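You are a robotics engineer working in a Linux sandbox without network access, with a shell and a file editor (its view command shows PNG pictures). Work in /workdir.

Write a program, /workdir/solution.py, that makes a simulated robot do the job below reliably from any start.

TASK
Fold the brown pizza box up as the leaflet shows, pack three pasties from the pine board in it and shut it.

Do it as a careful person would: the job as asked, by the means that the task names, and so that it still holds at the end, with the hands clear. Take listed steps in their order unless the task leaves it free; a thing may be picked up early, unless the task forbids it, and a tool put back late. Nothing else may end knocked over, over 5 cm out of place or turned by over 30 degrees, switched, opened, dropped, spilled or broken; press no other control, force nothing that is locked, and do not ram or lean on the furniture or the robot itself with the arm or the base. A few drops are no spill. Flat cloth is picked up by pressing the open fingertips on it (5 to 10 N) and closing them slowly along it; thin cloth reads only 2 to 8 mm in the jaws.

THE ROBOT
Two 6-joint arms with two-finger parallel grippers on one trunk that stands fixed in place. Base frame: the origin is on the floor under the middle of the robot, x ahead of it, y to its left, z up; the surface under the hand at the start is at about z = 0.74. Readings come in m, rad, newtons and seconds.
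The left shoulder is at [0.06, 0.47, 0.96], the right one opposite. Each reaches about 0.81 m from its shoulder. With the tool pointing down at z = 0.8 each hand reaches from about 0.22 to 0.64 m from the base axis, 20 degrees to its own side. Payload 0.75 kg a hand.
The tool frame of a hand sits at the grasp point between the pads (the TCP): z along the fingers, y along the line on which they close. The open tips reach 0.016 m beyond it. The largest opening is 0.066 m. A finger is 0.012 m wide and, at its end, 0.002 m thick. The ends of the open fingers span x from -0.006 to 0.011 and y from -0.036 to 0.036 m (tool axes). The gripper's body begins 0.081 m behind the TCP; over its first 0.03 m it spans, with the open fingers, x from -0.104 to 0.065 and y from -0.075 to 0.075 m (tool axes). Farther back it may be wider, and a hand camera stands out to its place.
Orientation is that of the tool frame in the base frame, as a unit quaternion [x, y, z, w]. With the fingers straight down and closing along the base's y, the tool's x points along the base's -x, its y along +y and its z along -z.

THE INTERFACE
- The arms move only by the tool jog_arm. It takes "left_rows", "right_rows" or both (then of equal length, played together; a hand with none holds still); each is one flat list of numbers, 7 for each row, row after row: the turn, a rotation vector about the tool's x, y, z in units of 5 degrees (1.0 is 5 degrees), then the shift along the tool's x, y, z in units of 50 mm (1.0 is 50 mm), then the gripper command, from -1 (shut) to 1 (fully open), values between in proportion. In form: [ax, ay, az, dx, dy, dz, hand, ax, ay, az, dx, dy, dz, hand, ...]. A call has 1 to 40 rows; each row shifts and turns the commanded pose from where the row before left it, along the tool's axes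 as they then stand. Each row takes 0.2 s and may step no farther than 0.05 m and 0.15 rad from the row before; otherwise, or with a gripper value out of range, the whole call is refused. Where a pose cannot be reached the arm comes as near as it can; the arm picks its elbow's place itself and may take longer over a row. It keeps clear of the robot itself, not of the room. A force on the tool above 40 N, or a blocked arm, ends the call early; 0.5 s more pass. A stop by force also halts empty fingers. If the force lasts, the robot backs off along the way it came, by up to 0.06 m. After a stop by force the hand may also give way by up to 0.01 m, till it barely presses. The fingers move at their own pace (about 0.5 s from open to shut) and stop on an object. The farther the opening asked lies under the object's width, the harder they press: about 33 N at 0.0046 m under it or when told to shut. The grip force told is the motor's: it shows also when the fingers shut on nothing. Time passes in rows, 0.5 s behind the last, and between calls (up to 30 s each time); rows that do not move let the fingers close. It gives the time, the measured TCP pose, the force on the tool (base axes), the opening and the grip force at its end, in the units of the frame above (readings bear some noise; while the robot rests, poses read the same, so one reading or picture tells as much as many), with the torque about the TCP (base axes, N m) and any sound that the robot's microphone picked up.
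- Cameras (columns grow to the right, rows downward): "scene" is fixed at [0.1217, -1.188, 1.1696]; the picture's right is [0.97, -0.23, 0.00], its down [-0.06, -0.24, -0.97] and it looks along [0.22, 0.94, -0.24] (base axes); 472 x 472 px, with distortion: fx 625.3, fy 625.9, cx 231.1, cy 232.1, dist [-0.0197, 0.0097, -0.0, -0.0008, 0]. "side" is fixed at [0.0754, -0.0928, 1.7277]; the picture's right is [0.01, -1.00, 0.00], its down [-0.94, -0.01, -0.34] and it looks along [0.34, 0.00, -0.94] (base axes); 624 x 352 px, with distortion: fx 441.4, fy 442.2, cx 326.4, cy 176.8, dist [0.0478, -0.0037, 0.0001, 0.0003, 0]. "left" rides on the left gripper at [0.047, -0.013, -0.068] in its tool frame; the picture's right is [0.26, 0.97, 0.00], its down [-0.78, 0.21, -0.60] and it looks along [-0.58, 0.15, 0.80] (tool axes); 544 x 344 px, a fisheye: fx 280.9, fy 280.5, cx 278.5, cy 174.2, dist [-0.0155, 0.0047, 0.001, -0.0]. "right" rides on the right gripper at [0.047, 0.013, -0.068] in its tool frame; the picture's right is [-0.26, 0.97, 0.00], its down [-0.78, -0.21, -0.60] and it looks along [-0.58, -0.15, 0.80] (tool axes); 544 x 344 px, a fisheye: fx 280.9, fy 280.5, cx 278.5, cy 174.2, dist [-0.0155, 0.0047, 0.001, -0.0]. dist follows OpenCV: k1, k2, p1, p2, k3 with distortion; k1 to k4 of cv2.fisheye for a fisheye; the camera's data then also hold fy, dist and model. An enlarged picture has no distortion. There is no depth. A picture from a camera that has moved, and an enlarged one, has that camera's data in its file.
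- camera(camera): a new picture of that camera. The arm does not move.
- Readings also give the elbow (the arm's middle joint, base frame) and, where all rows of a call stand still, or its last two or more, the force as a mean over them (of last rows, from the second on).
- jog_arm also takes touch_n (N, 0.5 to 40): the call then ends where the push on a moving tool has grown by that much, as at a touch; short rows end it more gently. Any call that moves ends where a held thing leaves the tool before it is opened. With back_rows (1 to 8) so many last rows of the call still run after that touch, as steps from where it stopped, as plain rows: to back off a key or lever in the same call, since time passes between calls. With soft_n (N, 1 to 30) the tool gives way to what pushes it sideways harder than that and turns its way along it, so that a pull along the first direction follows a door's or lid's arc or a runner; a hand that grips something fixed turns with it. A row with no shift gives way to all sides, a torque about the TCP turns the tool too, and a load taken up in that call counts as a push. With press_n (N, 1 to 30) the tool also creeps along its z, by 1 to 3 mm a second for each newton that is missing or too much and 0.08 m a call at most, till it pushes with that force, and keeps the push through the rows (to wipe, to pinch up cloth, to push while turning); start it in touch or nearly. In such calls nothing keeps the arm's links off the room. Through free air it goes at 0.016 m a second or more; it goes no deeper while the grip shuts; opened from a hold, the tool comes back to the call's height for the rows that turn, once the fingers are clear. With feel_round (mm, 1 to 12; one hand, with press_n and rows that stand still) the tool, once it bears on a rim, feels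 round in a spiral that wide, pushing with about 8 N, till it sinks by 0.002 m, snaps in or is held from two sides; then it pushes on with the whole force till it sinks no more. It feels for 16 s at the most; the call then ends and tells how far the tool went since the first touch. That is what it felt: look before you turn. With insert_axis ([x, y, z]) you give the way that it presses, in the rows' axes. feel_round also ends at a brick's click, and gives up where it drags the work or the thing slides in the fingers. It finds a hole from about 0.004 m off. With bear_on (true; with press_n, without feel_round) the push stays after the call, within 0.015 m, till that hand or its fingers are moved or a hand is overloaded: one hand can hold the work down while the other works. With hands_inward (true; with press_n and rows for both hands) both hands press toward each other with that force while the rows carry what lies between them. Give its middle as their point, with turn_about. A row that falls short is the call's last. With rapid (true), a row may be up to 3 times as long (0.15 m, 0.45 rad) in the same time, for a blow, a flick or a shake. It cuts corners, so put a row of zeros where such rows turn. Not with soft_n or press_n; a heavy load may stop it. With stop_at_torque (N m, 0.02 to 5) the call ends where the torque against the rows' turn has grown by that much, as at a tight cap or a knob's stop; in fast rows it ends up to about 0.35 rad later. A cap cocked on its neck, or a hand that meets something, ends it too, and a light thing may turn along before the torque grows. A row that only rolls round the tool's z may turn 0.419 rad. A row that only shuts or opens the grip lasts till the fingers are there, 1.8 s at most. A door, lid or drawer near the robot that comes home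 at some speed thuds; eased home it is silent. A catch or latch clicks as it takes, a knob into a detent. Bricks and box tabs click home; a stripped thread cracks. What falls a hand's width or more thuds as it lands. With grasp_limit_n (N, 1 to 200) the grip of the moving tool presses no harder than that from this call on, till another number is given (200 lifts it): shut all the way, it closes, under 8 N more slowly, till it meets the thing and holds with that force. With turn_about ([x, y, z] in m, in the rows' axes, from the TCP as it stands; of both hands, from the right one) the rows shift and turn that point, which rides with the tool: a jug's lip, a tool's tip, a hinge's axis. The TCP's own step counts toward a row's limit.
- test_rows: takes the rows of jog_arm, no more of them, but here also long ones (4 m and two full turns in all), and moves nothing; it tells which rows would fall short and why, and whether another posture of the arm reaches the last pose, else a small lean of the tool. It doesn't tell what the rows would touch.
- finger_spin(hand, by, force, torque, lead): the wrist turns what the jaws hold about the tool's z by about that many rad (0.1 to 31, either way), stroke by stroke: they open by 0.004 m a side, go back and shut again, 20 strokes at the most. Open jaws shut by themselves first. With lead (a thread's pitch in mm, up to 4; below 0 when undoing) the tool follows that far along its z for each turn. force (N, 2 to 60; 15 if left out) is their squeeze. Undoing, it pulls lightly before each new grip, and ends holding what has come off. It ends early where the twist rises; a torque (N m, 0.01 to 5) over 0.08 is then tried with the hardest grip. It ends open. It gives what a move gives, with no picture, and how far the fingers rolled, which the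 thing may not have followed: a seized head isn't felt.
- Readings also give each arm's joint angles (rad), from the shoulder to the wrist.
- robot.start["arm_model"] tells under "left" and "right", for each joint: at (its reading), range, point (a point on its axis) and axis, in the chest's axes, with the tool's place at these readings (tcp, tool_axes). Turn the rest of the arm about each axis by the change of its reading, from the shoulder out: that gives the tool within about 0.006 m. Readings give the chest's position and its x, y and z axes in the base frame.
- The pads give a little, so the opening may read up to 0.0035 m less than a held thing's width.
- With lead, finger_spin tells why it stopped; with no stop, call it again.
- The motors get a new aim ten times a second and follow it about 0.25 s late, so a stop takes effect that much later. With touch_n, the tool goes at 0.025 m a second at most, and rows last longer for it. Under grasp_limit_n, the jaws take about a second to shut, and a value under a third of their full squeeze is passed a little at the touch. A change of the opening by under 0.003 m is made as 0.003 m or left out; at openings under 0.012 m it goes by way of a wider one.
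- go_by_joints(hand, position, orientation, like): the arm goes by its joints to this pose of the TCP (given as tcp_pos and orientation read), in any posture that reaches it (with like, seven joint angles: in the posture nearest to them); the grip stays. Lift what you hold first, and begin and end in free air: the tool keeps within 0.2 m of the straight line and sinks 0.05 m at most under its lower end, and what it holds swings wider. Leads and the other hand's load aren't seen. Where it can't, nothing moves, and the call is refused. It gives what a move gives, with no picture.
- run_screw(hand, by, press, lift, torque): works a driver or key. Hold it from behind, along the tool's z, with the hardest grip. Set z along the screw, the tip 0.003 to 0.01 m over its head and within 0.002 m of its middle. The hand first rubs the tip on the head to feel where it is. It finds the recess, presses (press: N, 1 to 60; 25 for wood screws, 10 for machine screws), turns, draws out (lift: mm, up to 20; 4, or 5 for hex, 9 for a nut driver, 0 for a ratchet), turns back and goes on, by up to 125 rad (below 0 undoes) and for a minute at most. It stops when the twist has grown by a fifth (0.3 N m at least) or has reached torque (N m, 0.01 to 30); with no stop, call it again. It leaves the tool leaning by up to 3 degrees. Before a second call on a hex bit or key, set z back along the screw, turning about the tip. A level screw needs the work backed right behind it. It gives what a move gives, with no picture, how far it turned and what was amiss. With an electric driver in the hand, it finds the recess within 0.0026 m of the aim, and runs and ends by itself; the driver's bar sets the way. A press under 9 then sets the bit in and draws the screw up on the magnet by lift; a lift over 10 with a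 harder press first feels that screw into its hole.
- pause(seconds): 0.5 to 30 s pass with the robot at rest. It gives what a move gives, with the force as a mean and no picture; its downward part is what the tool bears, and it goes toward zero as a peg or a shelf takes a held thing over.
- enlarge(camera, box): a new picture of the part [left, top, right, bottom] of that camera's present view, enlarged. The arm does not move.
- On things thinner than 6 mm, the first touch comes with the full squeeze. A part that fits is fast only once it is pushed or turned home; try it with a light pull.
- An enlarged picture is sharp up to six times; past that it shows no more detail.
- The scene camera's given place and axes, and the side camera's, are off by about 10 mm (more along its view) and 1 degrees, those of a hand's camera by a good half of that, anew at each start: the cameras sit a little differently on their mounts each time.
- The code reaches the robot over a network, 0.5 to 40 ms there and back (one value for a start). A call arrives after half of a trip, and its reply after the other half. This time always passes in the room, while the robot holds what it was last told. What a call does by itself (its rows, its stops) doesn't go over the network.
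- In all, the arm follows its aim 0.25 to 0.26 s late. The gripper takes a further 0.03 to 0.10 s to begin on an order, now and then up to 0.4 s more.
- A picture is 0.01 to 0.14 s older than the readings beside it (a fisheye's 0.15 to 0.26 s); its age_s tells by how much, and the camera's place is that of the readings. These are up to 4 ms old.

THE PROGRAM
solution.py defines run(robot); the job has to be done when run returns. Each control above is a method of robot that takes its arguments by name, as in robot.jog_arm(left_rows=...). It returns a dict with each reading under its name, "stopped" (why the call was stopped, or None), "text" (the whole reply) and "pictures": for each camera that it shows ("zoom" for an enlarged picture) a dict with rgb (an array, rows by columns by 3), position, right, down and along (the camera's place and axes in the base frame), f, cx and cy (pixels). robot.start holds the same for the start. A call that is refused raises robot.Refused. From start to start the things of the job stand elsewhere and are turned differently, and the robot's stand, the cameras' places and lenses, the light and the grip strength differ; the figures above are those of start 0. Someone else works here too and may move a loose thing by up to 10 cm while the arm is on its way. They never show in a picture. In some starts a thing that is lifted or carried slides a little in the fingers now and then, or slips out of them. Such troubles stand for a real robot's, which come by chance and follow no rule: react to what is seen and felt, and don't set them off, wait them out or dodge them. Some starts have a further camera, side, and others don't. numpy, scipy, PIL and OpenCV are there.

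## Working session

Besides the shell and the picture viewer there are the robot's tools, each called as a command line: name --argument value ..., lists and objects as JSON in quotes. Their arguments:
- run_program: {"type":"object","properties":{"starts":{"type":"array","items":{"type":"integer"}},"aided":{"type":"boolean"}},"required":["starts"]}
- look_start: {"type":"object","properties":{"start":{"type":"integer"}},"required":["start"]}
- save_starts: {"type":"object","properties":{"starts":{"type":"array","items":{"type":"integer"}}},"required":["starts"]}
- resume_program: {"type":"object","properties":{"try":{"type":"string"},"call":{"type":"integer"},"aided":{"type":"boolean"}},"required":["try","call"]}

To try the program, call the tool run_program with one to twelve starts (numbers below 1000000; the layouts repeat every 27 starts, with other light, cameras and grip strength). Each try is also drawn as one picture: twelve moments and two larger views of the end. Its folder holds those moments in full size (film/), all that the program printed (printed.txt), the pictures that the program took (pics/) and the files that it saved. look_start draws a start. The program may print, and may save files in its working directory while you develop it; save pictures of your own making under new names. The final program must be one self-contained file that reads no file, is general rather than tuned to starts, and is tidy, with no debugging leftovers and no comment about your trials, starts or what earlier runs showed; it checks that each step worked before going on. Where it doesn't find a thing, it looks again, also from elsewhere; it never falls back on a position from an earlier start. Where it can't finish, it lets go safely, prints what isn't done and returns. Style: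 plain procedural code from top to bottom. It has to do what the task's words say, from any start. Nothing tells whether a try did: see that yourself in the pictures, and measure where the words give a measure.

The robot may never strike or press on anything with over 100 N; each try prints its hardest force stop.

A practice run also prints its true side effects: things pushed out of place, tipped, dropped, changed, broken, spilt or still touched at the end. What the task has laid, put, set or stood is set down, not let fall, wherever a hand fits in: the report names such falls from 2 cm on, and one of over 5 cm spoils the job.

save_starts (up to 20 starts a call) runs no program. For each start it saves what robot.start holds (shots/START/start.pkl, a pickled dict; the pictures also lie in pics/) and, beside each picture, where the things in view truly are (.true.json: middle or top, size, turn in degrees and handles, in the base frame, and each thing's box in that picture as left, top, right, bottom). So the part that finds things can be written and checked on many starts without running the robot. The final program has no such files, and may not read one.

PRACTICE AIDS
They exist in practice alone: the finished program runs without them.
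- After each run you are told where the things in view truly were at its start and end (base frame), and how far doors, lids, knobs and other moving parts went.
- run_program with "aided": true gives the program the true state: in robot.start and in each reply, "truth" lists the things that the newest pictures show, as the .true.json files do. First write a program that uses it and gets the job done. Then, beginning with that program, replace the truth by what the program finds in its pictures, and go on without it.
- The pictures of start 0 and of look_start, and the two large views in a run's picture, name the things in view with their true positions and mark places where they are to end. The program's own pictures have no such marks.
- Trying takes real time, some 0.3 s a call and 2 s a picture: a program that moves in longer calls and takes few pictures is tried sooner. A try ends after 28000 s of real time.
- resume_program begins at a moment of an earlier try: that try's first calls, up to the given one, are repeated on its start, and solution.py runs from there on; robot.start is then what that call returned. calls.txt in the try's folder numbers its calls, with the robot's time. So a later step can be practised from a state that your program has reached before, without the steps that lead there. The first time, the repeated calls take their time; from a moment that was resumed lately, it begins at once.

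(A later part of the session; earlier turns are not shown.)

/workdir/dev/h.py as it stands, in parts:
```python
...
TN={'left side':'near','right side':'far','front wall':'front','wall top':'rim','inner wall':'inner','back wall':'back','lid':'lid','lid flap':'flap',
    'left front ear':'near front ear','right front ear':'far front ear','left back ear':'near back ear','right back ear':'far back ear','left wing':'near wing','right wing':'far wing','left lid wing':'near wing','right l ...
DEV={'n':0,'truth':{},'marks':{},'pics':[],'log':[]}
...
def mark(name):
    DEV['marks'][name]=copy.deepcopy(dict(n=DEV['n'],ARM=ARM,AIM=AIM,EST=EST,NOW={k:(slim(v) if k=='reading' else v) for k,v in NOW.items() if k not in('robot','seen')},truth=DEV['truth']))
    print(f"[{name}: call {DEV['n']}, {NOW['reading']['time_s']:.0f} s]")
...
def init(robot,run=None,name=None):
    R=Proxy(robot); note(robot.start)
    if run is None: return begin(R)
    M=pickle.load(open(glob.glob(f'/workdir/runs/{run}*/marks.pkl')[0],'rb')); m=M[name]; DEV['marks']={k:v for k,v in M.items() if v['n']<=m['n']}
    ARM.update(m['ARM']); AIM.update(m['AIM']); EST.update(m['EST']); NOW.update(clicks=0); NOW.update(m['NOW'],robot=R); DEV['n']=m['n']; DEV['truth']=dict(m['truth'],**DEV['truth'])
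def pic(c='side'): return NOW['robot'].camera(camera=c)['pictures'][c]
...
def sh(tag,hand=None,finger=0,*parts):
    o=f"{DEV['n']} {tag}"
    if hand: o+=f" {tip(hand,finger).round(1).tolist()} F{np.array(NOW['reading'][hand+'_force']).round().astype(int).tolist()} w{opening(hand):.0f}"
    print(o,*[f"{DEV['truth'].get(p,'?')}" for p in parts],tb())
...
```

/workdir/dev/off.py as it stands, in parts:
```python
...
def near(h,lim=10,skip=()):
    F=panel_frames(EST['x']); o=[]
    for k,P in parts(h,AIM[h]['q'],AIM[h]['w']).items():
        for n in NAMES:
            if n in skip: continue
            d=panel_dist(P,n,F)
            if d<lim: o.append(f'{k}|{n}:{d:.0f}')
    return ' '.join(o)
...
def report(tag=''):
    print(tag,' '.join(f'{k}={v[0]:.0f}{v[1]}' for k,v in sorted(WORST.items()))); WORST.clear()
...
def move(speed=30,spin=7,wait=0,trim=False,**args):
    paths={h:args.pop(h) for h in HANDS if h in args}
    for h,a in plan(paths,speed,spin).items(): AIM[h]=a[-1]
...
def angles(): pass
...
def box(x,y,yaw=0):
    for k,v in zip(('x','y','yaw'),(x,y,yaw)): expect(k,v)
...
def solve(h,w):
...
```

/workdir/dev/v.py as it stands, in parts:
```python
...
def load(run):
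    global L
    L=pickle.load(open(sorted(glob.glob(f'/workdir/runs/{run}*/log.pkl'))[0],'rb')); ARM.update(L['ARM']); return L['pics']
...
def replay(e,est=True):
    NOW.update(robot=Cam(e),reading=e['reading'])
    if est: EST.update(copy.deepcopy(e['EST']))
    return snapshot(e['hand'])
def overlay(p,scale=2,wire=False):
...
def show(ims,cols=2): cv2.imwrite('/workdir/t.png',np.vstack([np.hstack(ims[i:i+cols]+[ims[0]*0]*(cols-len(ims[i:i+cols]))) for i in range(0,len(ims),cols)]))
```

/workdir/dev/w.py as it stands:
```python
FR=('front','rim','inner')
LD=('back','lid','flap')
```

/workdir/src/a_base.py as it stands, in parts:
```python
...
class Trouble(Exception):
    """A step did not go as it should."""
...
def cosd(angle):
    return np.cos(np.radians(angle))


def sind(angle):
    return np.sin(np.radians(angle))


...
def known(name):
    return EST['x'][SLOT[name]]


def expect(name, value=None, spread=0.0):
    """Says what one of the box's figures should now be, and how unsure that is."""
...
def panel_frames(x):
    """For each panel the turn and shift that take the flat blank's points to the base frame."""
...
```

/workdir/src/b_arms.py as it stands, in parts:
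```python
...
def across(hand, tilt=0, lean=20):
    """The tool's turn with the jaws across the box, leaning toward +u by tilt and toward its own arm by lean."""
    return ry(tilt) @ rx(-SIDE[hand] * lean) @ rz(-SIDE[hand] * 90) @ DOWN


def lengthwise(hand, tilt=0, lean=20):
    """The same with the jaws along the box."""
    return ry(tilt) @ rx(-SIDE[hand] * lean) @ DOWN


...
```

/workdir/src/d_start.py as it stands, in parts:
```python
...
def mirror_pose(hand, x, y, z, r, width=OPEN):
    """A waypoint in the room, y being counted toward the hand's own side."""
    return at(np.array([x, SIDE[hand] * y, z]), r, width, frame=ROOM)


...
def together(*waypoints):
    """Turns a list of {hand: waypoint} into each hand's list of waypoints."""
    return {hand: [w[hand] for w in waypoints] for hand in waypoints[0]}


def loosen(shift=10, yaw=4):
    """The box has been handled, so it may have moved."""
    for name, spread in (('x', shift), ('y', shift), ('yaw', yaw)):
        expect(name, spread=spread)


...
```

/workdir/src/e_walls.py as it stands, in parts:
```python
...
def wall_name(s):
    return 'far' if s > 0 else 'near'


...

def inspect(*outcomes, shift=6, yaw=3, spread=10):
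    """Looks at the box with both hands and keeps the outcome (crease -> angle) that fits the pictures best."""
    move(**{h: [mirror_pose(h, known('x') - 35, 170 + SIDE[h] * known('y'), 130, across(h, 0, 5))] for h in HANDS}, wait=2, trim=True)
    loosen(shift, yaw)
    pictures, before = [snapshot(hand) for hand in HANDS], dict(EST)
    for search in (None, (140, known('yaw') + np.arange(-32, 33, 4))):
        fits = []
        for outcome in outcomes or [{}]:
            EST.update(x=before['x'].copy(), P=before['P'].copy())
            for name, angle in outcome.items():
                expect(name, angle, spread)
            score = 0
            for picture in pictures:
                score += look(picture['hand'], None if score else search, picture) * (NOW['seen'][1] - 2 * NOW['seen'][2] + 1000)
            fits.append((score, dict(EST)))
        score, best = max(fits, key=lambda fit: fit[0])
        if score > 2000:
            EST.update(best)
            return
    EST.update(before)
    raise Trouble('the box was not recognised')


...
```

View /workdir/leaf.png

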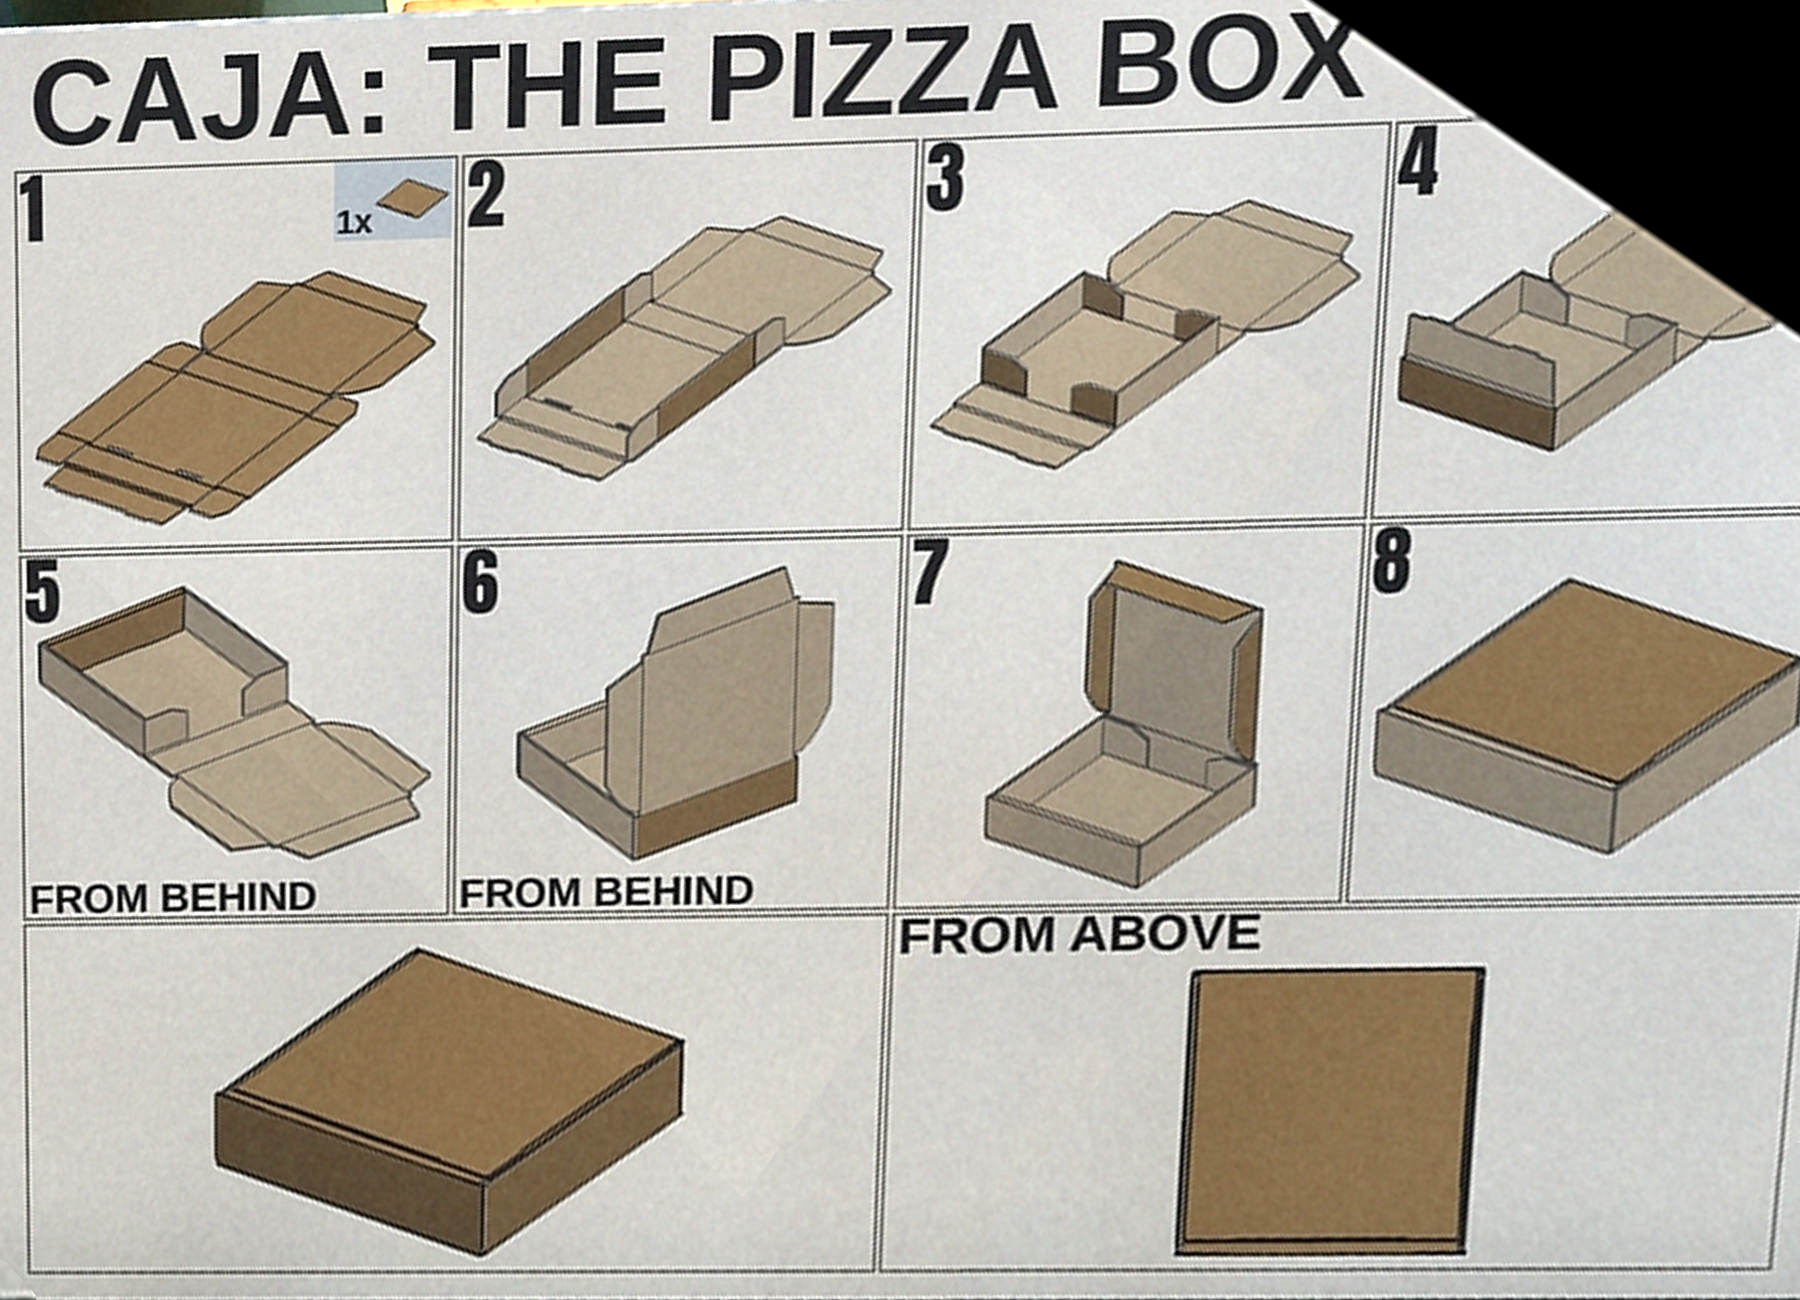

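View /workdir/runs/050_start3/film.png

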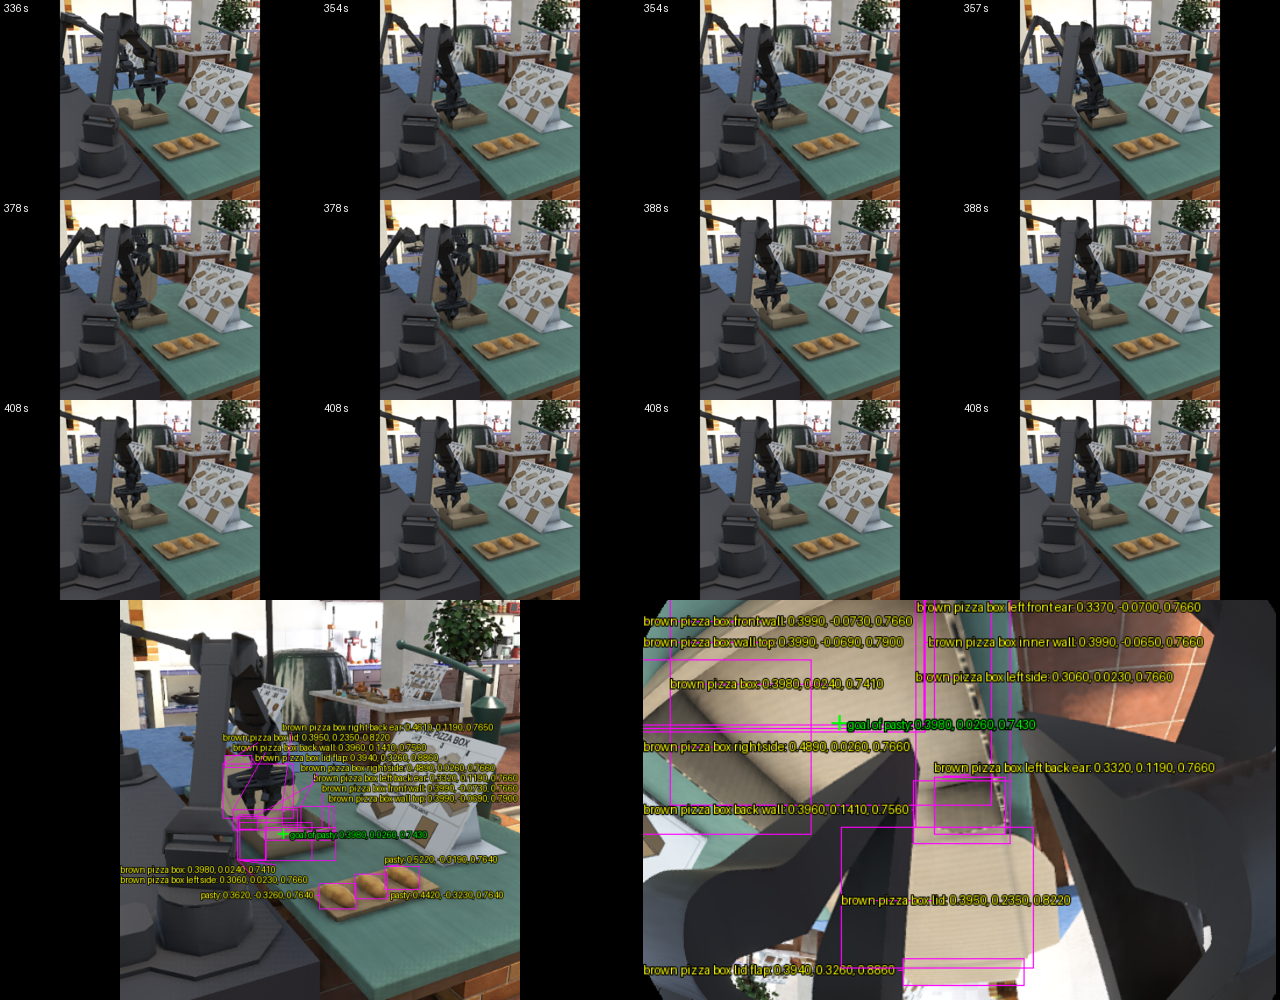

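```bash
cd /workdir; cat dev/off.py; cat dev/v.py; cat dev/mont.py; ls runs/050_start3 runs/050_start3/pics | head -80
```

```text
exec(open('/workdir/dev/h.py').read())
from scipy.spatial import cKDTree, ConvexHull
def surf(V,step=4):
    V=np.array(V,float); o=[]
    for s in ConvexHull(V).simplices:
        a,b,c=V[s]; n=int(max(np.linalg.norm(b-a),np.linalg.norm(c-a),np.linalg.norm(c-b))/step)+1
        o+=[a+(b-a)*i/n+(c-a)*j/n for i in range(n+1) for j in range(n+1-i)]
    return np.unique(np.round(np.array(o)/step*2)*step/2 if step>3 else np.round(o,1),axis=0)
def rect(x0,x1,y0,y1,z): return [(x,y,z) for x in (x0,x1) for y in (y0,y1)]
FING=surf(rect(-2.7,7.7,0,2,16)+rect(-24,29,6.5,32,-48),3); CARR=surf(rect(-22,27,2,36,-48)+rect(-20,24,0,40,-92),6)
BODY=np.vstack([surf(rect(-20,25,-55,55,-81)+rect(-20,25,-55,55,-100),7),surf(rect(-28,28,-38,38,-100)+rect(-28,28,-38,38,-215),8)])
BLOCK=surf([(x,y,z) for x,z in ((-104,-100),(-113,-122),(-75,-138),(-28,-132),(-28,-115)) for y in (-23,23)],6)
CAM=surf(rect(36,65,-12,12,-60)+rect(25,60,-12,12,-88),6)
def parts(h,q,w):
    p,R,_=true_pose(h,q); P={}
    for f in (-1,1): P['finger%+d'%f]=(FING+[0,w/2,0])*[1,f,1]; P['carr%+d'%f]=(CARR+[0,w/2,0])*[1,f,1]
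    P.update(body=BODY,block=BLOCK,cam=CAM+[0,-13*SIDE[h],0])
    return {k:v@R.T+p for k,v in P.items()}
def panel_dist(P,name,frames):
    r,t=frames[name]; L=(P-t)@r; c=np.array(PANELS[name][3],np.float32); dz=np.abs(L[:,2]-1.5)-1.5
    lo,hi=c.min(0),c.max(0); bb=np.maximum(np.maximum(lo-L[:,:2],L[:,:2]-hi),0); d=np.hypot(np.linalg.norm(bb,axis=1),np.maximum(dz,0))
    k=np.argsort(d)[:150]
    return min(np.hypot(max(0,-cv2.pointPolygonTest(c,(float(a),float(b)),True)),max(z,0)) for (a,b),z in zip(L[k,:2],dz[k]))
def near(h,lim=10,skip=()):
    F=panel_frames(EST['x']); o=[]
    for k,P in parts(h,AIM[h]['q'],AIM[h]['w']).items():
        for n in NAMES:
            if n in skip: continue
            d=panel_dist(P,n,F)
            if d<lim: o.append(f'{k}|{n}:{d:.0f}')
    return ' '.join(o)
WORST={}
def audit(aims):
    n=len(next(iter(aims.values())))
    def low(k,v,info=''):
        if v<WORST.get(k,(1e9,))[0]: WORST[k]=(v,info)
    for i in sorted(set([*range(1,n,2),n-1])):
        a={h:aims[h][i] if h in aims else AIM[h] for h in HANDS}; C={}
        for h in HANDS:
            q=a[h]['q']; P=parts(h,q,a[h]['w']); C[h]=np.vstack(list(P.values()))[::2]
            if h not in aims: continue
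            m=np.minimum(q-ARM[h]['range'][:,0],ARM[h]['range'][:,1]-q); low(h[0]+' limit',m.min()*57.3,f'j{m.argmin()}'); low(h[0]+' q5',q[4]*57.3)
            low('stand',np.hypot(np.maximum(C[h][:,0]-165,0),np.maximum(C[h][:,2]-830,0)).min(),h[0])
            for k in P:
                if not k.startswith('finger'): low('table',P[k][:,2].min()-740,h[0]+k)
        low('hands',cKDTree(C['left']).query(C['right'],distance_upper_bound=150)[0].min())
def report(tag=''):
    print(tag,' '.join(f'{k}={v[0]:.0f}{v[1]}' for k,v in sorted(WORST.items()))); WORST.clear()
_plan=plan
def plan(*a):
    aims=_plan(*a); audit(aims); return aims
def move(speed=30,spin=7,wait=0,trim=False,**args):
    paths={h:args.pop(h) for h in HANDS if h in args}
    for h,a in plan(paths,speed,spin).items(): AIM[h]=a[-1]
def read_joints(h): return AIM[h]['q'] if h in AIM else _rj(h)
def opening(h): return AIM[h]['w']
def look(*a,**k): return True
def pic(*a): pass
def sh(*a): pass
def angles(): pass
def mark(n): report(n)
class Fake:
    Refused=Exception
    def __init__(s,st): s.start=st
def _rj(hand): return inverse(hand,*read_pose(hand),np.array(NOW['reading'][hand+'_joint angles'])[JOINTS])[0]
def box(x,y,yaw=0):
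    for k,v in zip(('x','y','yaw'),(x,y,yaw)): expect(k,v)
def fresh(x=400,y=20,yaw=0):
    AIM.clear(); begin(Fake(START)); box(x,y,yaw)
    move(**{h:[mirror_pose(h,400,200,170,across(h,0,0))] for h in HANDS}); WORST.clear()
START=pickle.load(open('/workdir/shots/8/start.pkl','rb')); fresh()
def solve(h,w):
    best=None
    for q6 in (0,-1.5,1.5):
        q,ok=joints_for(h,w['p'],w['R'],np.array([SIDE[h]*0.7,0.5,1.0,0,1.4,q6]))
        if np.abs(forward(h,q)[0]-w['p']).max()<0.5:
            q[5]=(q[5]+np.pi)%(2*np.pi)-np.pi
            m=np.minimum(q-ARM[h]['range'][:,0],ARM[h]['range'][:,1]-q).min()
            if best is None or m>best[0]: best=(m,q)
    return best or (-9,None)
# offline replay of logged pictures
exec(open('/workdir/dev/h.py').read())
def load(run):
    global L
    L=pickle.load(open(sorted(glob.glob(f'/workdir/runs/{run}*/log.pkl'))[0],'rb')); ARM.update(L['ARM']); return L['pics']
class Cam:
    def __init__(s,e): s.e=e
    def camera(s,camera): return dict(pictures={camera:s.e['pic']})
def replay(e,est=True):
    NOW.update(robot=Cam(e),reading=e['reading'])
    if est: EST.update(copy.deepcopy(e['EST']))
    return snapshot(e['hand'])
def overlay(p,scale=2,wire=False):
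    im=cv2.resize((255*(p['rgb'][...,::-1]/255.)**(1/1.3)).astype(np.uint8),None,fx=scale,fy=scale,interpolation=cv2.INTER_CUBIC)
    view,frames=viewpoint(p,EST['x'])[0],panel_frames(EST['x'])
    if wire:
        for q in project(p,view,placed(frames,EDGE_POINTS+[0,0,1.5],EDGE_OWNERS)): cv2.circle(im,tuple(np.int32((q+.5)*scale)),1,(255,0,0),-1)
    flat,own,px,nr=silhouette(p,view,frames); off,found=card_edges(p,px,nr,3)
    wrong=(sample(p['table'],px-4*nr)>0.7)|(sample(p['card'],px+4*nr)>0.7)
    for q,f,w in zip(px,found,wrong): cv2.circle(im,tuple(np.int32((q+.5)*scale)),2,(0,0,255) if w else (0,255,0) if f else (0,255,255),-1)
    return im
def show(ims,cols=2): cv2.imwrite('/workdir/t.png',np.vstack([np.hstack(ims[i:i+cols]+[ims[0]*0]*(cols-len(ims[i:i+cols]))) for i in range(0,len(ims),cols)]))
import sys,glob,cv2,numpy as np
def mont(files,cols,out='t.png',h=None,gain=1.0):
    ims=[cv2.imread(f) for f in files]
    h=h or max(i.shape[0] for i in ims)
    ims=[cv2.resize(i,(int(i.shape[1]*h/i.shape[0]),h),interpolation=cv2.INTER_AREA if i.shape[0]>h else cv2.INTER_CUBIC) for i in ims]
    for i,f in zip(ims,files):
        i[:]=(255*(i/255.)**(1/gain)).astype(np.uint8); cv2.putText(i,f.split('/')[-1][:-4],(4,16),0,0.5,(0,255,255),1)
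    rows=[np.hstack(ims[i:i+cols]) for i in range(0,len(ims),cols)]
    W=max(r.shape[1] for r in rows)
    cv2.imwrite(out,np.vstack([np.pad(r,((0,0),(0,W-r.shape[1]),(0,0))) for r in rows]))
if __name__=='__main__':
    run=sorted(glob.glob('runs/%s*'%sys.argv[1]))[-1] if sys.argv[1]!='last' else sorted(glob.glob('runs/*'))[-1]
    fs=[f for f in sorted(glob.glob(run+'/pics/*%s.png'%sys.argv[2])) if '/000_' not in f]
    if len(sys.argv)>6: fs=eval('fs[%s]'%sys.argv[6])
    mont(fs,int(sys.argv[3]),h=int(sys.argv[4]) if len(sys.argv)>4 else None,gain=float(sys.argv[5]) if len(sys.argv)>5 else 1.3)
runs/050_start3:
calls.txt
film
film.png
log.pkl
marks.pkl
pics
printed.txt
solution.py

runs/050_start3/pics:
234_right.json
234_right.png
240_scene.json
240_scene.png
255_scene.json
255_scene.png
258_scene.json
258_scene.png
259_left.json
259_left.png
```

```bash
cd /workdir; cat > dev/x.py <<'E'
exec(open('/workdir/dev/off.py').read())
for x in (400,430):
  for y in (20,-30,-80):
    box(x,y)
    for name,f in (('across',across),('length',lengthwise)):
        o=''
        for lean in (20,30,40,50):
            m,q=solve('right',at(np.array([0,185,3]),f('right',0,lean),0))
            o+=f' lean{lean}: '+(f'm{m*57.3:.0f} q3 {q[2]*57.3:.0f} q5 {q[4]*57.3:.0f} |' if q is not None else '- |')
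        print(x,y,name,o)
print(np.degrees(ARM['right']['range']).round())
E
python3 dev/x.py
```

```text
400 20 across  lean20: - | lean30: - | lean40: - | lean50: - |
400 20 length  lean20: - | lean30: - | lean40: - | lean50: - |
400 -30 across  lean20: - | lean30: - | lean40: m-4 q3 31 q5 45 | lean50: m1 q3 46 q5 34 |
400 -30 length  lean20: - | lean30: - | lean40: m-4 q3 31 q5 45 | lean50: m1 q3 46 q5 34 |
400 -80 across  lean20: - | lean30: m5 q3 45 q5 48 | lean40: m9 q3 58 q5 36 | lean50: m10 q3 66 q5 31 |
400 -80 length  lean20: - | lean30: m5 q3 45 q5 48 | lean40: m9 q3 58 q5 36 | lean50: m10 q3 65 q5 32 |
430 20 across  lean20: - | lean30: - | lean40: - | lean50: - |
430 20 length  lean20: - | lean30: - | lean40: - | lean50: - |
430 -30 across  lean20: - | lean30: - | lean40: - | lean50: m-6 q3 32 q5 40 |
430 -30 length  lean20: - | lean30: - | lean40: - | lean50: m-7 q3 31 q5 40 |
430 -80 across  lean20: - | lean30: m-3 q3 29 q5 56 | lean40: m4 q3 48 q5 41 | lean50: m6 q3 57 q5 35 |
430 -80 length  lean20: - | lean30: m-3 q3 29 q5 56 | lean40: m4 q3 47 q5 41 | lean50: m6 q3 56 q5 35 |
[[-175.  175.]
 [-104.   70.]
 [   2.  178.]
 [-175.  175.]
 [-105.  126.]
 [-175.  175.]]
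```

```bash
cd /workdir; cat > dev/x.py <<'E'
exec(open('/workdir/dev/off.py').read())
def bent(name,**angles):
    x=EST['x'].copy()
    for k,v in angles.items(): x[SLOT[k]]=v
    return panel_frames(x)[name]
def wingwp(s,al,th,beta,flip=0):
    n=wall_name(s)+' wing'
    return at(np.array([s*113,290,1.5]),rz(-s*beta)@lengthwise('left',0,90)@rz(flip),0,frame=bent(n,back=al,**{n:th}))
for bx,by in ((400,20),(400,-30),(380,0)):
  box(bx,by)
  for s in (-1,1):
    for al in (36,50,65,80):
        o=''
        for th in (0,60,120):
            w=wingwp(s,al,th,15)
            m,q=solve('left',w)
            o+=f' th{th}: '+(f'm{m*57.3:.0f} '+str(np.degrees(q).round().astype(int).tolist()) if q is not None else '-')
        print(bx,by,s,al,o)
print(np.degrees(ARM['left']['range']).round().tolist())
E
python3 dev/x.py
```

```text
400 20 -1 36  th0: m21 [9, 2, 157, 102, 48, -75] th60: m33 [18, -5, 145, 68, 39, 26] th120: m48 [13, 7, 130, 53, 56, 94]
400 20 -1 50  th0: m29 [29, -13, 149, 72, 26, -28] th60: m44 [35, -9, 134, 30, 37, 76] th120: m50 [27, 3, 120, 33, 57, 125]
400 20 -1 65  th0: m44 [47, -12, 134, 11, 30, 42] th60: m62 [49, -1, 116, 3, 51, 109] th120: m22 [40, 9, 103, 15, 67, 153]
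400 20 -1 80  th0: m64 [59, 0, 114, -10, 50, 65] th60: m53 [59, 13, 95, -8, 72, 122] th120: m6 [50, 21, 82, 4, 84, 169]
400 20 1 36  th0: m25 [3, 45, 76, 53, 84, -23] th60: m37 [9, 33, 86, 45, 70, -74] th120: m32 [11, 20, 109, 55, 49, -143]
400 20 1 50  th0: m30 [11, 40, 70, 42, 83, -5] th60: m39 [18, 31, 76, 29, 74, -53] th120: m53 [22, 17, 99, 29, 50, -112]
400 20 1 65  th0: m28 [20, 42, 55, 28, 90, 15] th60: m32 [28, 38, 56, 14, 87, -35] th120: m48 [33, 22, 83, 7, 62, -88]
400 20 1 80  th0: - th60: - th120: m34 [43, 36, 57, -7, 83, -76]
400 -30 -1 36  th0: m24 [24, 3, 154, 116, 43, -76] th60: m36 [29, -2, 142, 72, 32, 31] th120: m51 [22, 9, 127, 56, 52, 99]
400 -30 -1 50  th0: m34 [40, -8, 144, 74, 19, -22] th60: m51 [43, -3, 127, 26, 34, 87] th120: m42 [34, 7, 114, 33, 54, 133]
400 -30 -1 65  th0: m52 [53, -5, 126, 4, 30, 54] th60: m60 [54, 6, 107, 1, 53, 115] th120: m17 [45, 15, 95, 15, 68, 158]
400 -30 -1 80  th0: m63 [63, 7, 105, -11, 53, 69] th60: m49 [62, 21, 82, -8, 76, 125] th120: m2 [54, 29, 69, 4, 89, 173]
400 -30 1 36  th0: m24 [9, 46, 74, 55, 81, -19] th60: m36 [15, 34, 83, 46, 68, -69] th120: m38 [18, 21, 106, 55, 45, -137]
400 -30 1 50  th0: m28 [16, 42, 66, 43, 81, 0] th60: m35 [23, 35, 70, 29, 74, -47] th120: m49 [28, 21, 94, 27, 49, -105]
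400 -30 1 65  th0: m22 [25, 48, 44, 29, 92, 21] th60: m24 [33, 46, 42, 14, 92, -29] th120: m42 [38, 28, 73, 5, 65, -82]
400 -30 1 80  th0: - th60: - th120: m23 [47, 47, 37, -8, 93, -73]
380 0 -1 36  th0: m18 [17, 0, 160, 111, 46, -78] th60: m30 [25, -7, 148, 72, 35, 28] th120: m45 [18, 5, 133, 56, 53, 95]
380 0 -1 50  th0: m28 [37, -14, 150, 74, 21, -24] th60: m44 [41, -9, 134, 27, 34, 84] th120: m46 [32, 2, 121, 34, 54, 129]
380 0 -1 65  th0: m45 [53, -11, 133, 5, 29, 53] th60: m60 [54, -1, 115, 1, 51, 115] th120: m18 [44, 8, 104, 15, 66, 157]
380 0 -1 80  th0: m65 [63, 1, 113, -11, 51, 70] th60: m49 [63, 14, 93, -8, 73, 126] th120: m3 [54, 22, 81, 4, 84, 172]
380 0 1 36  th0: m28 [6, 42, 82, 55, 81, -24] th60: m40 [12, 30, 91, 46, 67, -74] th120: m33 [14, 17, 113, 57, 46, -142]
380 0 1 50  th0: m33 [13, 37, 76, 42, 79, -5] th60: m41 [21, 29, 80, 29, 71, -52] th120: m55 [25, 15, 102, 29, 47, -109]
380 0 1 65  th0: m31 [23, 39, 60, 29, 86, 16] th60: m34 [31, 36, 60, 14, 85, -32] th120: m49 [37, 21, 84, 6, 61, -84]
380 0 1 80  th0: m13 [32, 57, 20, 17, 110, 35] th60: - th120: m34 [46, 36, 58, -8, 84, -73]
[[-175.0, 175.0], [-104.0, 70.0], [2.0, 178.0], [-175.0, 175.0], [-105.0, 126.0], [-175.0, 175.0]]
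```

```bash
cd /workdir; python3 - <<'E'
s=open('src/e_walls.py').read()
old="""    move(**{h: [mirror_pose(h, known('x') - 35, 170 + SIDE[h] * known('y'), 130, across(h, 0, 5))] for h in HANDS}, wait=2, trim=True)
    loosen(shift, yaw)
"""
new="""    move(**{h: [lookout(h)] for h in HANDS}, wait=2, trim=True)
    loosen(shift, yaw)
"""
assert old in s
s=s.replace(old,new).replace("def inspect(",'''def lookout(hand):
    """Where a hand looks at the box from; a raised lid calls for higher places."""
    x, y = known('x'), SIDE[hand] * known('y')
    if known('back') < 15:
        return mirror_pose(hand, x - 35, y + 170, 130, across(hand, 0, 5))
    if hand == 'right':
        return mirror_pose(hand, x - 15, y + 10, 200, across(hand, 0, 15))
    return mirror_pose(hand, x - 40, y + 300, 300, lengthwise(hand, 0, 20))


def inspect(''',1)
open('src/e_walls.py','w').write(s)
s=open('src/g_lid.py').read()
s+='''def wing_name(s):
    return wall_name(s) + ' wing'


def on_panel(name, angles, point, width, finger=0, r=np.eye(3), force=(0, 0, 0), rows=1):
    """A waypoint for the left hand, pointing down the lid, at a panel's point as it stands at these crease angles."""
    x = EST['x'].copy()
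    for crease, angle in angles.items():
        x[SLOT[crease]] = angle
    return at(np.array(point, float), r @ lengthwise('left', 0, 90), width, finger, force, rows, panel_frames(x)[name])


def on_bottom(z, force=0, sideways=0, rows=1):
    """A waypoint for the right hand that presses the box onto the table."""
    return at(np.array([0, 45, z]), lengthwise('right', 0, 20), 0, 0, (sideways, 0, -force), rows)


def roll_wing(s):
    """Pinches a wing at its upper end and rolls the hand about the crease."""
    name, start = wing_name(s), known(wing_name(s))

    def pinch(angle, width, back_off=0, rows=1):
        point = [s * (113 + back_off * sind(15)), 288 + back_off * cosd(15), 1.5]
        return on_panel(name, {name: angle}, point, width, r=rz(-s * 15), rows=rows)

    move(left=[pinch(start, OPEN, 110), pinch(start, OPEN, 60)], right=[on_bottom(110), on_bottom(20)], wait=1, trim=True)
    move(left=[pinch(start, OPEN)], right=[on_bottom(2), on_bottom(2, 15, rows=2)], speed=12)
    move(left=[pinch(start, 0, rows=3)], wait=2)
    sh('pinch', 'left', 0, name, *LD)
    if not 1 < opening('left') < 6:
        raise Trouble(f'the {name} is not in the jaws')
    for a in (45, 90, 110, 125, 140):
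        move(left=[pinch(b, 0) for b in (a - 15, a)], speed=8, wait=1); sh(a, 'left', 0, name, *LD)
    pic('scene')
    move(left=[pinch(140, 0)], wait=25); sh(a, 'left', 0, name, *LD)
    move(left=[pinch(a, 0) for a in (120, 100, 85)] + [pinch(85, 30, rows=3), pinch(85, 30, 110)], speed=15)
    move(right=[on_bottom(2), on_bottom(110)])
'''
open('src/g_lid.py','w').write(s)
E
cat > dev/x.py <<'E'
exec(open('/workdir/dev/off.py').read())
def opening(h): return max(3,AIM[h]['w'])
for n in ('near','far','front','rim','inner','near front ear','far front ear','near back ear','far back ear'): expect(n,90)
expect('back',36)
move(**{h:[lookout(h)] for h in HANDS}); report('look')
for s in (-1,1):
    roll_wing(s); report('roll'); expect(wing_name(s),80)
    move(**{h:[lookout(h)] for h in HANDS}); report('look')
move(right=[on_bottom(2)]); print(near('right',25))
E
python3 dev/x.py
cat > solution.py <<'E'
exec(open('/workdir/dev/h.py').read()); exec(open('/workdir/dev/w.py').read())
@guarded
def run(robot):
    init(robot,'050','lid')
    expect('back',40,10)
    inspect({'back':40}); angles(); print(known('back'),NOW['seen'][1:]); mark('seen')
    for s in (-1,1):
        roll_wing(s)
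        inspect({'back':known('back'),wing_name(s):80}); angles(); print(known('back'),known(wing_name(s)),NOW['seen'][1:]); mark('roll%d'%s)
E
```

```text
look l limit=45j4 l q5=72 r limit=31j1 r q5=71 stand=214r table=236rcarr+1Traceback (most recent call last):
  File "/workdir/dev/x.py", line 7, in <module>
    roll_wing(s); report('roll'); expect(wing_name(s),80)
    ~~~~~~~~~^^^
  File "/workdir/src/g_lid.py", line 54, in roll_wing
    sh('pinch', 'left', 0, name, *LD)
                                  ^^
NameError: name 'LD' is not defined
```

```bash
cd /workdir; sed -i "1a exec(open('/workdir/dev/w.py').read())" dev/off.py; python3 dev/x.py
```

```text
look l limit=45j4 l q5=72 r limit=31j1 r q5=71 stand=214r table=236rcarr+1
roll l limit=19j2 l q5=37 r limit=8j1 r q5=54 stand=71l table=50rcarr-1
look l limit=45j4 l q5=68 r limit=18j1 r q5=68 stand=185l table=163rcarr-1
roll l limit=2j5 l q5=45 r limit=8j1 r q5=54 stand=171r table=50rcarr-1
look l limit=45j4 l q5=72 r limit=18j1 r q5=68 stand=196r table=163rcarr-1
finger-1|bottom:0 finger+1|bottom:0
```

```bash
cd /workdir; python3 - <<'E'
s=open('src/g_lid.py').read()
s=s.replace("on_panel(name, {name: angle}, point","on_panel(name, {name: angle, 'back': known('back') + (angle - start) / 10}, point")
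s=s.replace("at(np.array([0, 45, z]), lengthwise('right', 0, 20)","at(np.array([0, 40, z]), lengthwise('right', 0, 25)")
open('src/g_lid.py','w').write(s)
E
python3 dev/x.py
```

```text
look l limit=45j4 l q5=72 r limit=31j1 r q5=71 stand=214r table=236rcarr+1
roll l limit=19j2 l q5=32 r limit=12j1 r q5=46 stand=71l table=45rcarr-1
look l limit=45j4 l q5=68 r limit=22j1 r q5=60 stand=195r table=158rcarr-1
roll l limit=24j1 l q5=42 r limit=12j1 r q5=46 stand=171r table=45rcarr-1
look l limit=45j4 l q5=75 r limit=22j1 r q5=60 stand=195r table=158rcarr-1
finger-1|bottom:0 finger+1|bottom:0
```

resume_program --try "050_start3" --call 207 --aided true

```text
start 3: the program ran to its end; ended at 455 s after 33 calls; force stops 0; side effects: none; picture: runs/051_start3/film.png
truly, at the start (base frame, m): brown pizza box middle [0.464, -0.033, 0.741], turned -12.0 degrees; pasty middle [0.442, -0.323, 0.764], turned -92.0 degrees; brown pizza box inside top [0.465, -0.031, 0.743], turned -12.0 degrees; pasty middle [0.362, -0.326, 0.764], turned -81.0 degrees; pasty middle [0.522, -0.319, 0.764], turned -84.0 degrees; brown pizza box left side middle [0.351, -0.008, 0.741], turned to 0.0 degrees (shut 90.0, open 0.0); brown pizza box left back ear middle [0.377, 0.11, 0.741], turned to 0.0 degrees (shut 90.0, open 0.0); pine board middle [0.442, -0.323, 0.746], turned -87.0 degrees; brown pizza box back wall middle [0.49, 0.085, 0.741], turned to -0.0 degrees (shut 90.0, open 0.0); brown pizza box left front ear middle [0.325, -0.127, 0.741], turned to -0.0 degrees (shut 90.0, open 0.0); brown pizza box inner wall middle [0.427, -0.204, 0.741], turned to 0.0 degrees (shut 90.0, open 0.0); brown pizza box left lid wing middle [0.412, 0.224, 0.741],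 turned to 0.0 degrees (shut 90.0, open 0.0); brown pizza box wall top middle [0.432, -0.177, 0.741], turned to -0.0 degrees (shut 90.0, open 0.0); brown pizza box front wall middle [0.438, -0.151, 0.741], turned to -0.0 degrees (shut 90.0, open 0.0); brown pizza box lid middle [0.515, 0.198, 0.741], turned to 0.0 degrees (shut 90.0, open 0.0); brown pizza box right side middle [0.577, -0.057, 0.741], turned to 0.0 degrees (shut 90.0, open 0.0)
truly, at the end (base frame, m): brown pizza box middle [0.397, 0.024, 0.741], turned 1.0 degrees; pasty middle [0.442, -0.323, 0.764], turned -92.0 degrees; brown pizza box inside top [0.397, 0.026, 0.743], turned 1.0 degrees; pasty middle [0.362, -0.326, 0.764], turned -81.0 degrees; pasty middle [0.522, -0.319, 0.764], turned -84.0 degrees; brown pizza box lid flap middle [0.392, 0.327, 0.884], turned to -4.0 degrees (shut 90.0, open 0.0); brown pizza box wall top middle [0.399, -0.07, 0.79], turned to 90.1 degrees (shut 90.0, open 0.0); brown pizza box left side middle [0.306, 0.022, 0.766], turned to 89.2 degrees (shut 90.0, open 0.0); brown pizza box inner wall middle [0.399, -0.066, 0.766], turned to 89.1 degrees (shut 90.0, open 0.0); brown pizza box front wall middle [0.399, -0.073, 0.766], turned to 89.4 degrees (shut 90.0, open 0.0); brown pizza box left front ear middle [0.336, -0.07, 0.766], turned to 89.6 degrees (shut 90.0, open 0.0); brown pizza box right side middle [0.489, 0.025, 0.766], turned to 90.4 degrees (shut 90.0, open 0.0); brown pizza box left back ear middle [0.331, 0.119, 0.766], turned to 84.6 degrees (shut 90.0, open 0.0); brown pizza box right back ear middle [0.46, 0.119, 0.765], turned to 88.0 degrees (shut 90.0, open 0.0); brown pizza box back wall middle [0.396, 0.14, 0.756], turned to 36.4 degrees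 (shut 90.0, open 0.0); brown pizza box left lid wing middle [0.303, 0.225, 0.839], turned to 77.2 degrees (shut 90.0, open 0.0)
truly, parts that move: brown pizza box left side turns from 90 (shut) to 0 (open) degrees: 0 at the start, 0 to 89.2 on the way, 89.2 at the end; brown pizza box left back ear turns from 90 (shut) to 0 (open) degrees: 0 at the start, 0 to 89.5 on the way, 84.6 at the end; brown pizza box back wall turns from 90 (shut) to 0 (open) degrees: -0 at the start, -0 to 88.6 on the way, 36.4 at the end; brown pizza box left front ear turns from 90 (shut) to 0 (open) degrees: -0 at the start, -0 to 89.6 on the way, 89.6 at the end; brown pizza box inner wall turns from 90 (shut) to 0 (open) degrees: 0 at the start, 0 to 89.1 on the way, 89.1 at the end; brown pizza box left lid wing turns from 90 (shut) to 0 (open) degrees: 0 at the start, 0 to 132.7 on the way, 77.2 at the end; brown pizza box wall top turns from 90 (shut) to 0 (open) degrees: -0 at the start, -0 to 90.2 on the way, 90.1 at the end; brown pizza box front wall turns from 90 (shut) to 0 (open) degrees: -0 at the start, -0 to 89.4 on the way, 89.4 at the end
   true front=89.4 rim=90.1 inner=89.0 back=35.8 near=89.2 nfe=89.6 nbe=84.5 far=90.4 ffe=90.6 fbe=88.0 box 398,24,1 est 403.8,18.5,0.3
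35.12621005823896 (92, 3)
[seen: call 210, 390 s]
213 pinch [-115.3, 250.8, 112.0] F[-3, 1, 0] w2 0.5 36.7 -0.8 1.2 box 398,24,1
214 45 [-108.2, 228.9, 137.7] F[1, -2, -8] w2 42.4 42.2 -2.1 1.2 box 398,24,1
215 90 [-89.0, 210.8, 154.8] F[-6, 0, -4] w2 86.8 48.5 -4.2 1.2 box 398,24,1
216 110 [-79.5, 206.3, 157.7] F[-4, -2, -6] w2 106.6 50.2 -4.0 1.2 box 398,24,1
217 125 [-72.8, 204.1, 158.9] F[-4, 0, -6] w2 121.2 51.8 -4.0 -2.1 box 398,24,1
218 140 [-68.9, 205.1, 157.4] F[-7, 2, -4] w2 132.2 52.9 -4.9 -14.8 box 398,24,1
220 140 [-68.5, 204.7, 157.6] F[-6, 0, -4] w2 132.7 54.1 -6.3 -14.7 box 398,24,1
   true front=89.4 rim=90.1 inner=89.0 back=36.0 lid=-2.2 near=89.2 nfe=89.6 nbe=84.5 nw=77.3 far=90.4 ffe=90.6 fbe=88.0 box 398,24,1 est 402.8,18.1,0.1
33.91181606933966 82.45649877331496 (100, 1)
[roll-1: call 225, 423 s]
228 pinch [113.4, 256.6, 103.3] F[2, 1, 2] w2 0.0 34.0 -1.4 -1.4 box 398,24,1
229 45 [105.9, 236.7, 129.5] F[10, -2, -3] w2 42.4 37.7 0.1 -1.4 box 398,24,1
230 90 [87.8, 219.3, 146.7] F[7, -2, -2] w2 87.1 42.4 0.2 -1.4 box 398,24,1
231 110 [78.5, 215.7, 149.2] F[10, -4, -4] w2 107.9 44.0 0.3 -1.4 box 398,24,1
232 125 [72.1, 214.0, 150.2] F[9, -3, -3] w2 122.8 45.8 -0.1 -1.4 box 398,24,1
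233 140 [67.6, 215.6, 148.4] F[9, -2, -3] w2 136.0 46.4 -0.2 -15.1 box 398,24,1
235 140 [66.7, 215.8, 148.8] F[7, -3, -5] w2 136.5 47.3 -1.3 -15.1 box 398,24,1
   true front=89.4 rim=90.1 inner=89.1 back=36.4 flap=-4.0 near=89.2 nfe=89.6 nbe=84.6 nw=77.2 far=90.4 ffe=90.6 fbe=88.0 fw=79.5 box 397,24,1 est 402.2,19.0,0.3
34.54062283549515 80.88084098332764 (90, 2)
[roll1: call 240, 456 s]
```

```bash
cd /workdir; cat > dev/x.py <<'E'
exec(open('/workdir/dev/v.py').read())
P=load('051'); M=pickle.load(open(glob.glob('/workdir/runs/051*/marks.pkl')[0],'rb'))
ims=[]
for e,m in zip(P,('seen','seen','roll-1','roll-1','roll1','roll1')):
    p=replay(e); EST.update(copy.deepcopy(M[m]['EST'])); ims.append(overlay(p,1.25))
show(ims[:2]+ims[4:],2)
E
python3 dev/x.py
```

```text
(no output)
```

View /workdir/t.png

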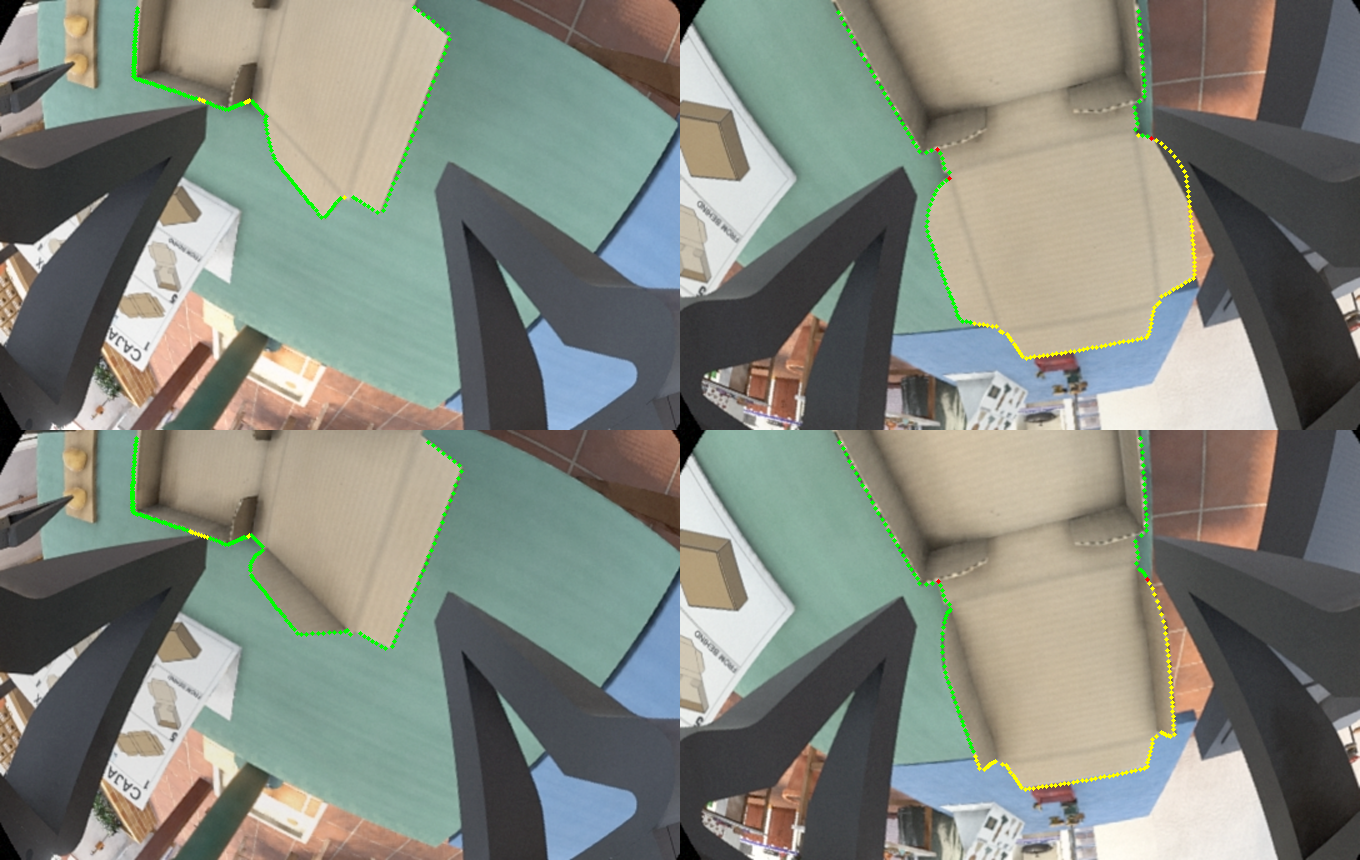

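```bash
cd /workdir; cat >> src/g_lid.py <<'E'


def squeeze_wing(s):
    """Slides the jaws over the lid's edge from the side, which lays the wing over, and squeezes it onto the lid."""
    name = wing_name(s)

    def fork(u, width, behind, v=290, push=0, press=22, rows=1):
        return {'left': on_panel('lid', {}, [s * u, v, -behind], width, 1, force=(-s * push, 0, 0), rows=rows),
                'right': on_bottom(2, press, s * push)}

    move(left=[fork(128, 38, 9, v)['left'] for v in (400, 350)], right=[on_bottom(110), on_bottom(20)], wait=1, trim=True)
    move(left=[fork(128, 38, 9)['left']], right=[on_bottom(2), on_bottom(2, 22, rows=2)], speed=12)
    for step in (fork(108, 38, 9, push=1), fork(95, 38, 7, push=4), fork(82, 35, 4, push=4), fork(70, 28, 1, push=3), fork(64, 20, 0, push=2), fork(64, 0, 0, rows=3)):
        move(**together(step), speed=5); sh('fork', 'left', 1, name, *LD)
    pic('scene')
    move(**together(fork(64, 40, 5, rows=3), fork(95, OPEN, 9), fork(110, OPEN, 9, 400)), speed=15)
    move(right=[on_bottom(2), on_bottom(110)])
E
cat > dev/x.py <<'E'
exec(open('/workdir/dev/off.py').read())
def opening(h): return max(3,AIM[h]['w'])
for n in ('near','far','front','rim','inner','near front ear','far front ear','near back ear','far back ear'): expect(n,90)
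expect('back',36)
move(**{h:[lookout(h)] for h in HANDS}); report('look')
for s in (-1,1):
    squeeze_wing(s); report('roll'); expect(wing_name(s),80)
    move(**{h:[lookout(h)] for h in HANDS}); report('look')
E
python3 dev/x.py
cat > solution.py <<'E'
exec(open('/workdir/dev/h.py').read()); exec(open('/workdir/dev/w.py').read())
@guarded
def run(robot):
    init(robot,'051','roll1')
    for s in (-1,1):
        squeeze_wing(s)
        inspect({'back':known('back'),wing_name(s):95}); angles(); print(known('back'),known(wing_name(s)),NOW['seen'][1:]); mark('sq%d'%s)
E
```

```text
look l limit=45j4 l q5=72 r limit=31j1 r q5=71 stand=214r table=236rcarr+1
roll l limit=29j2 l q5=55 r limit=12j1 r q5=46 stand=86l table=45rcarr-1
look l limit=40j2 l q5=73 r limit=22j1 r q5=60 stand=148l table=158rcarr-1
roll l limit=33j1 l q5=63 r limit=12j1 r q5=46 stand=171r table=45rcarr-1
look l limit=45j4 l q5=76 r limit=22j1 r q5=60 stand=195r table=158rcarr-1
```

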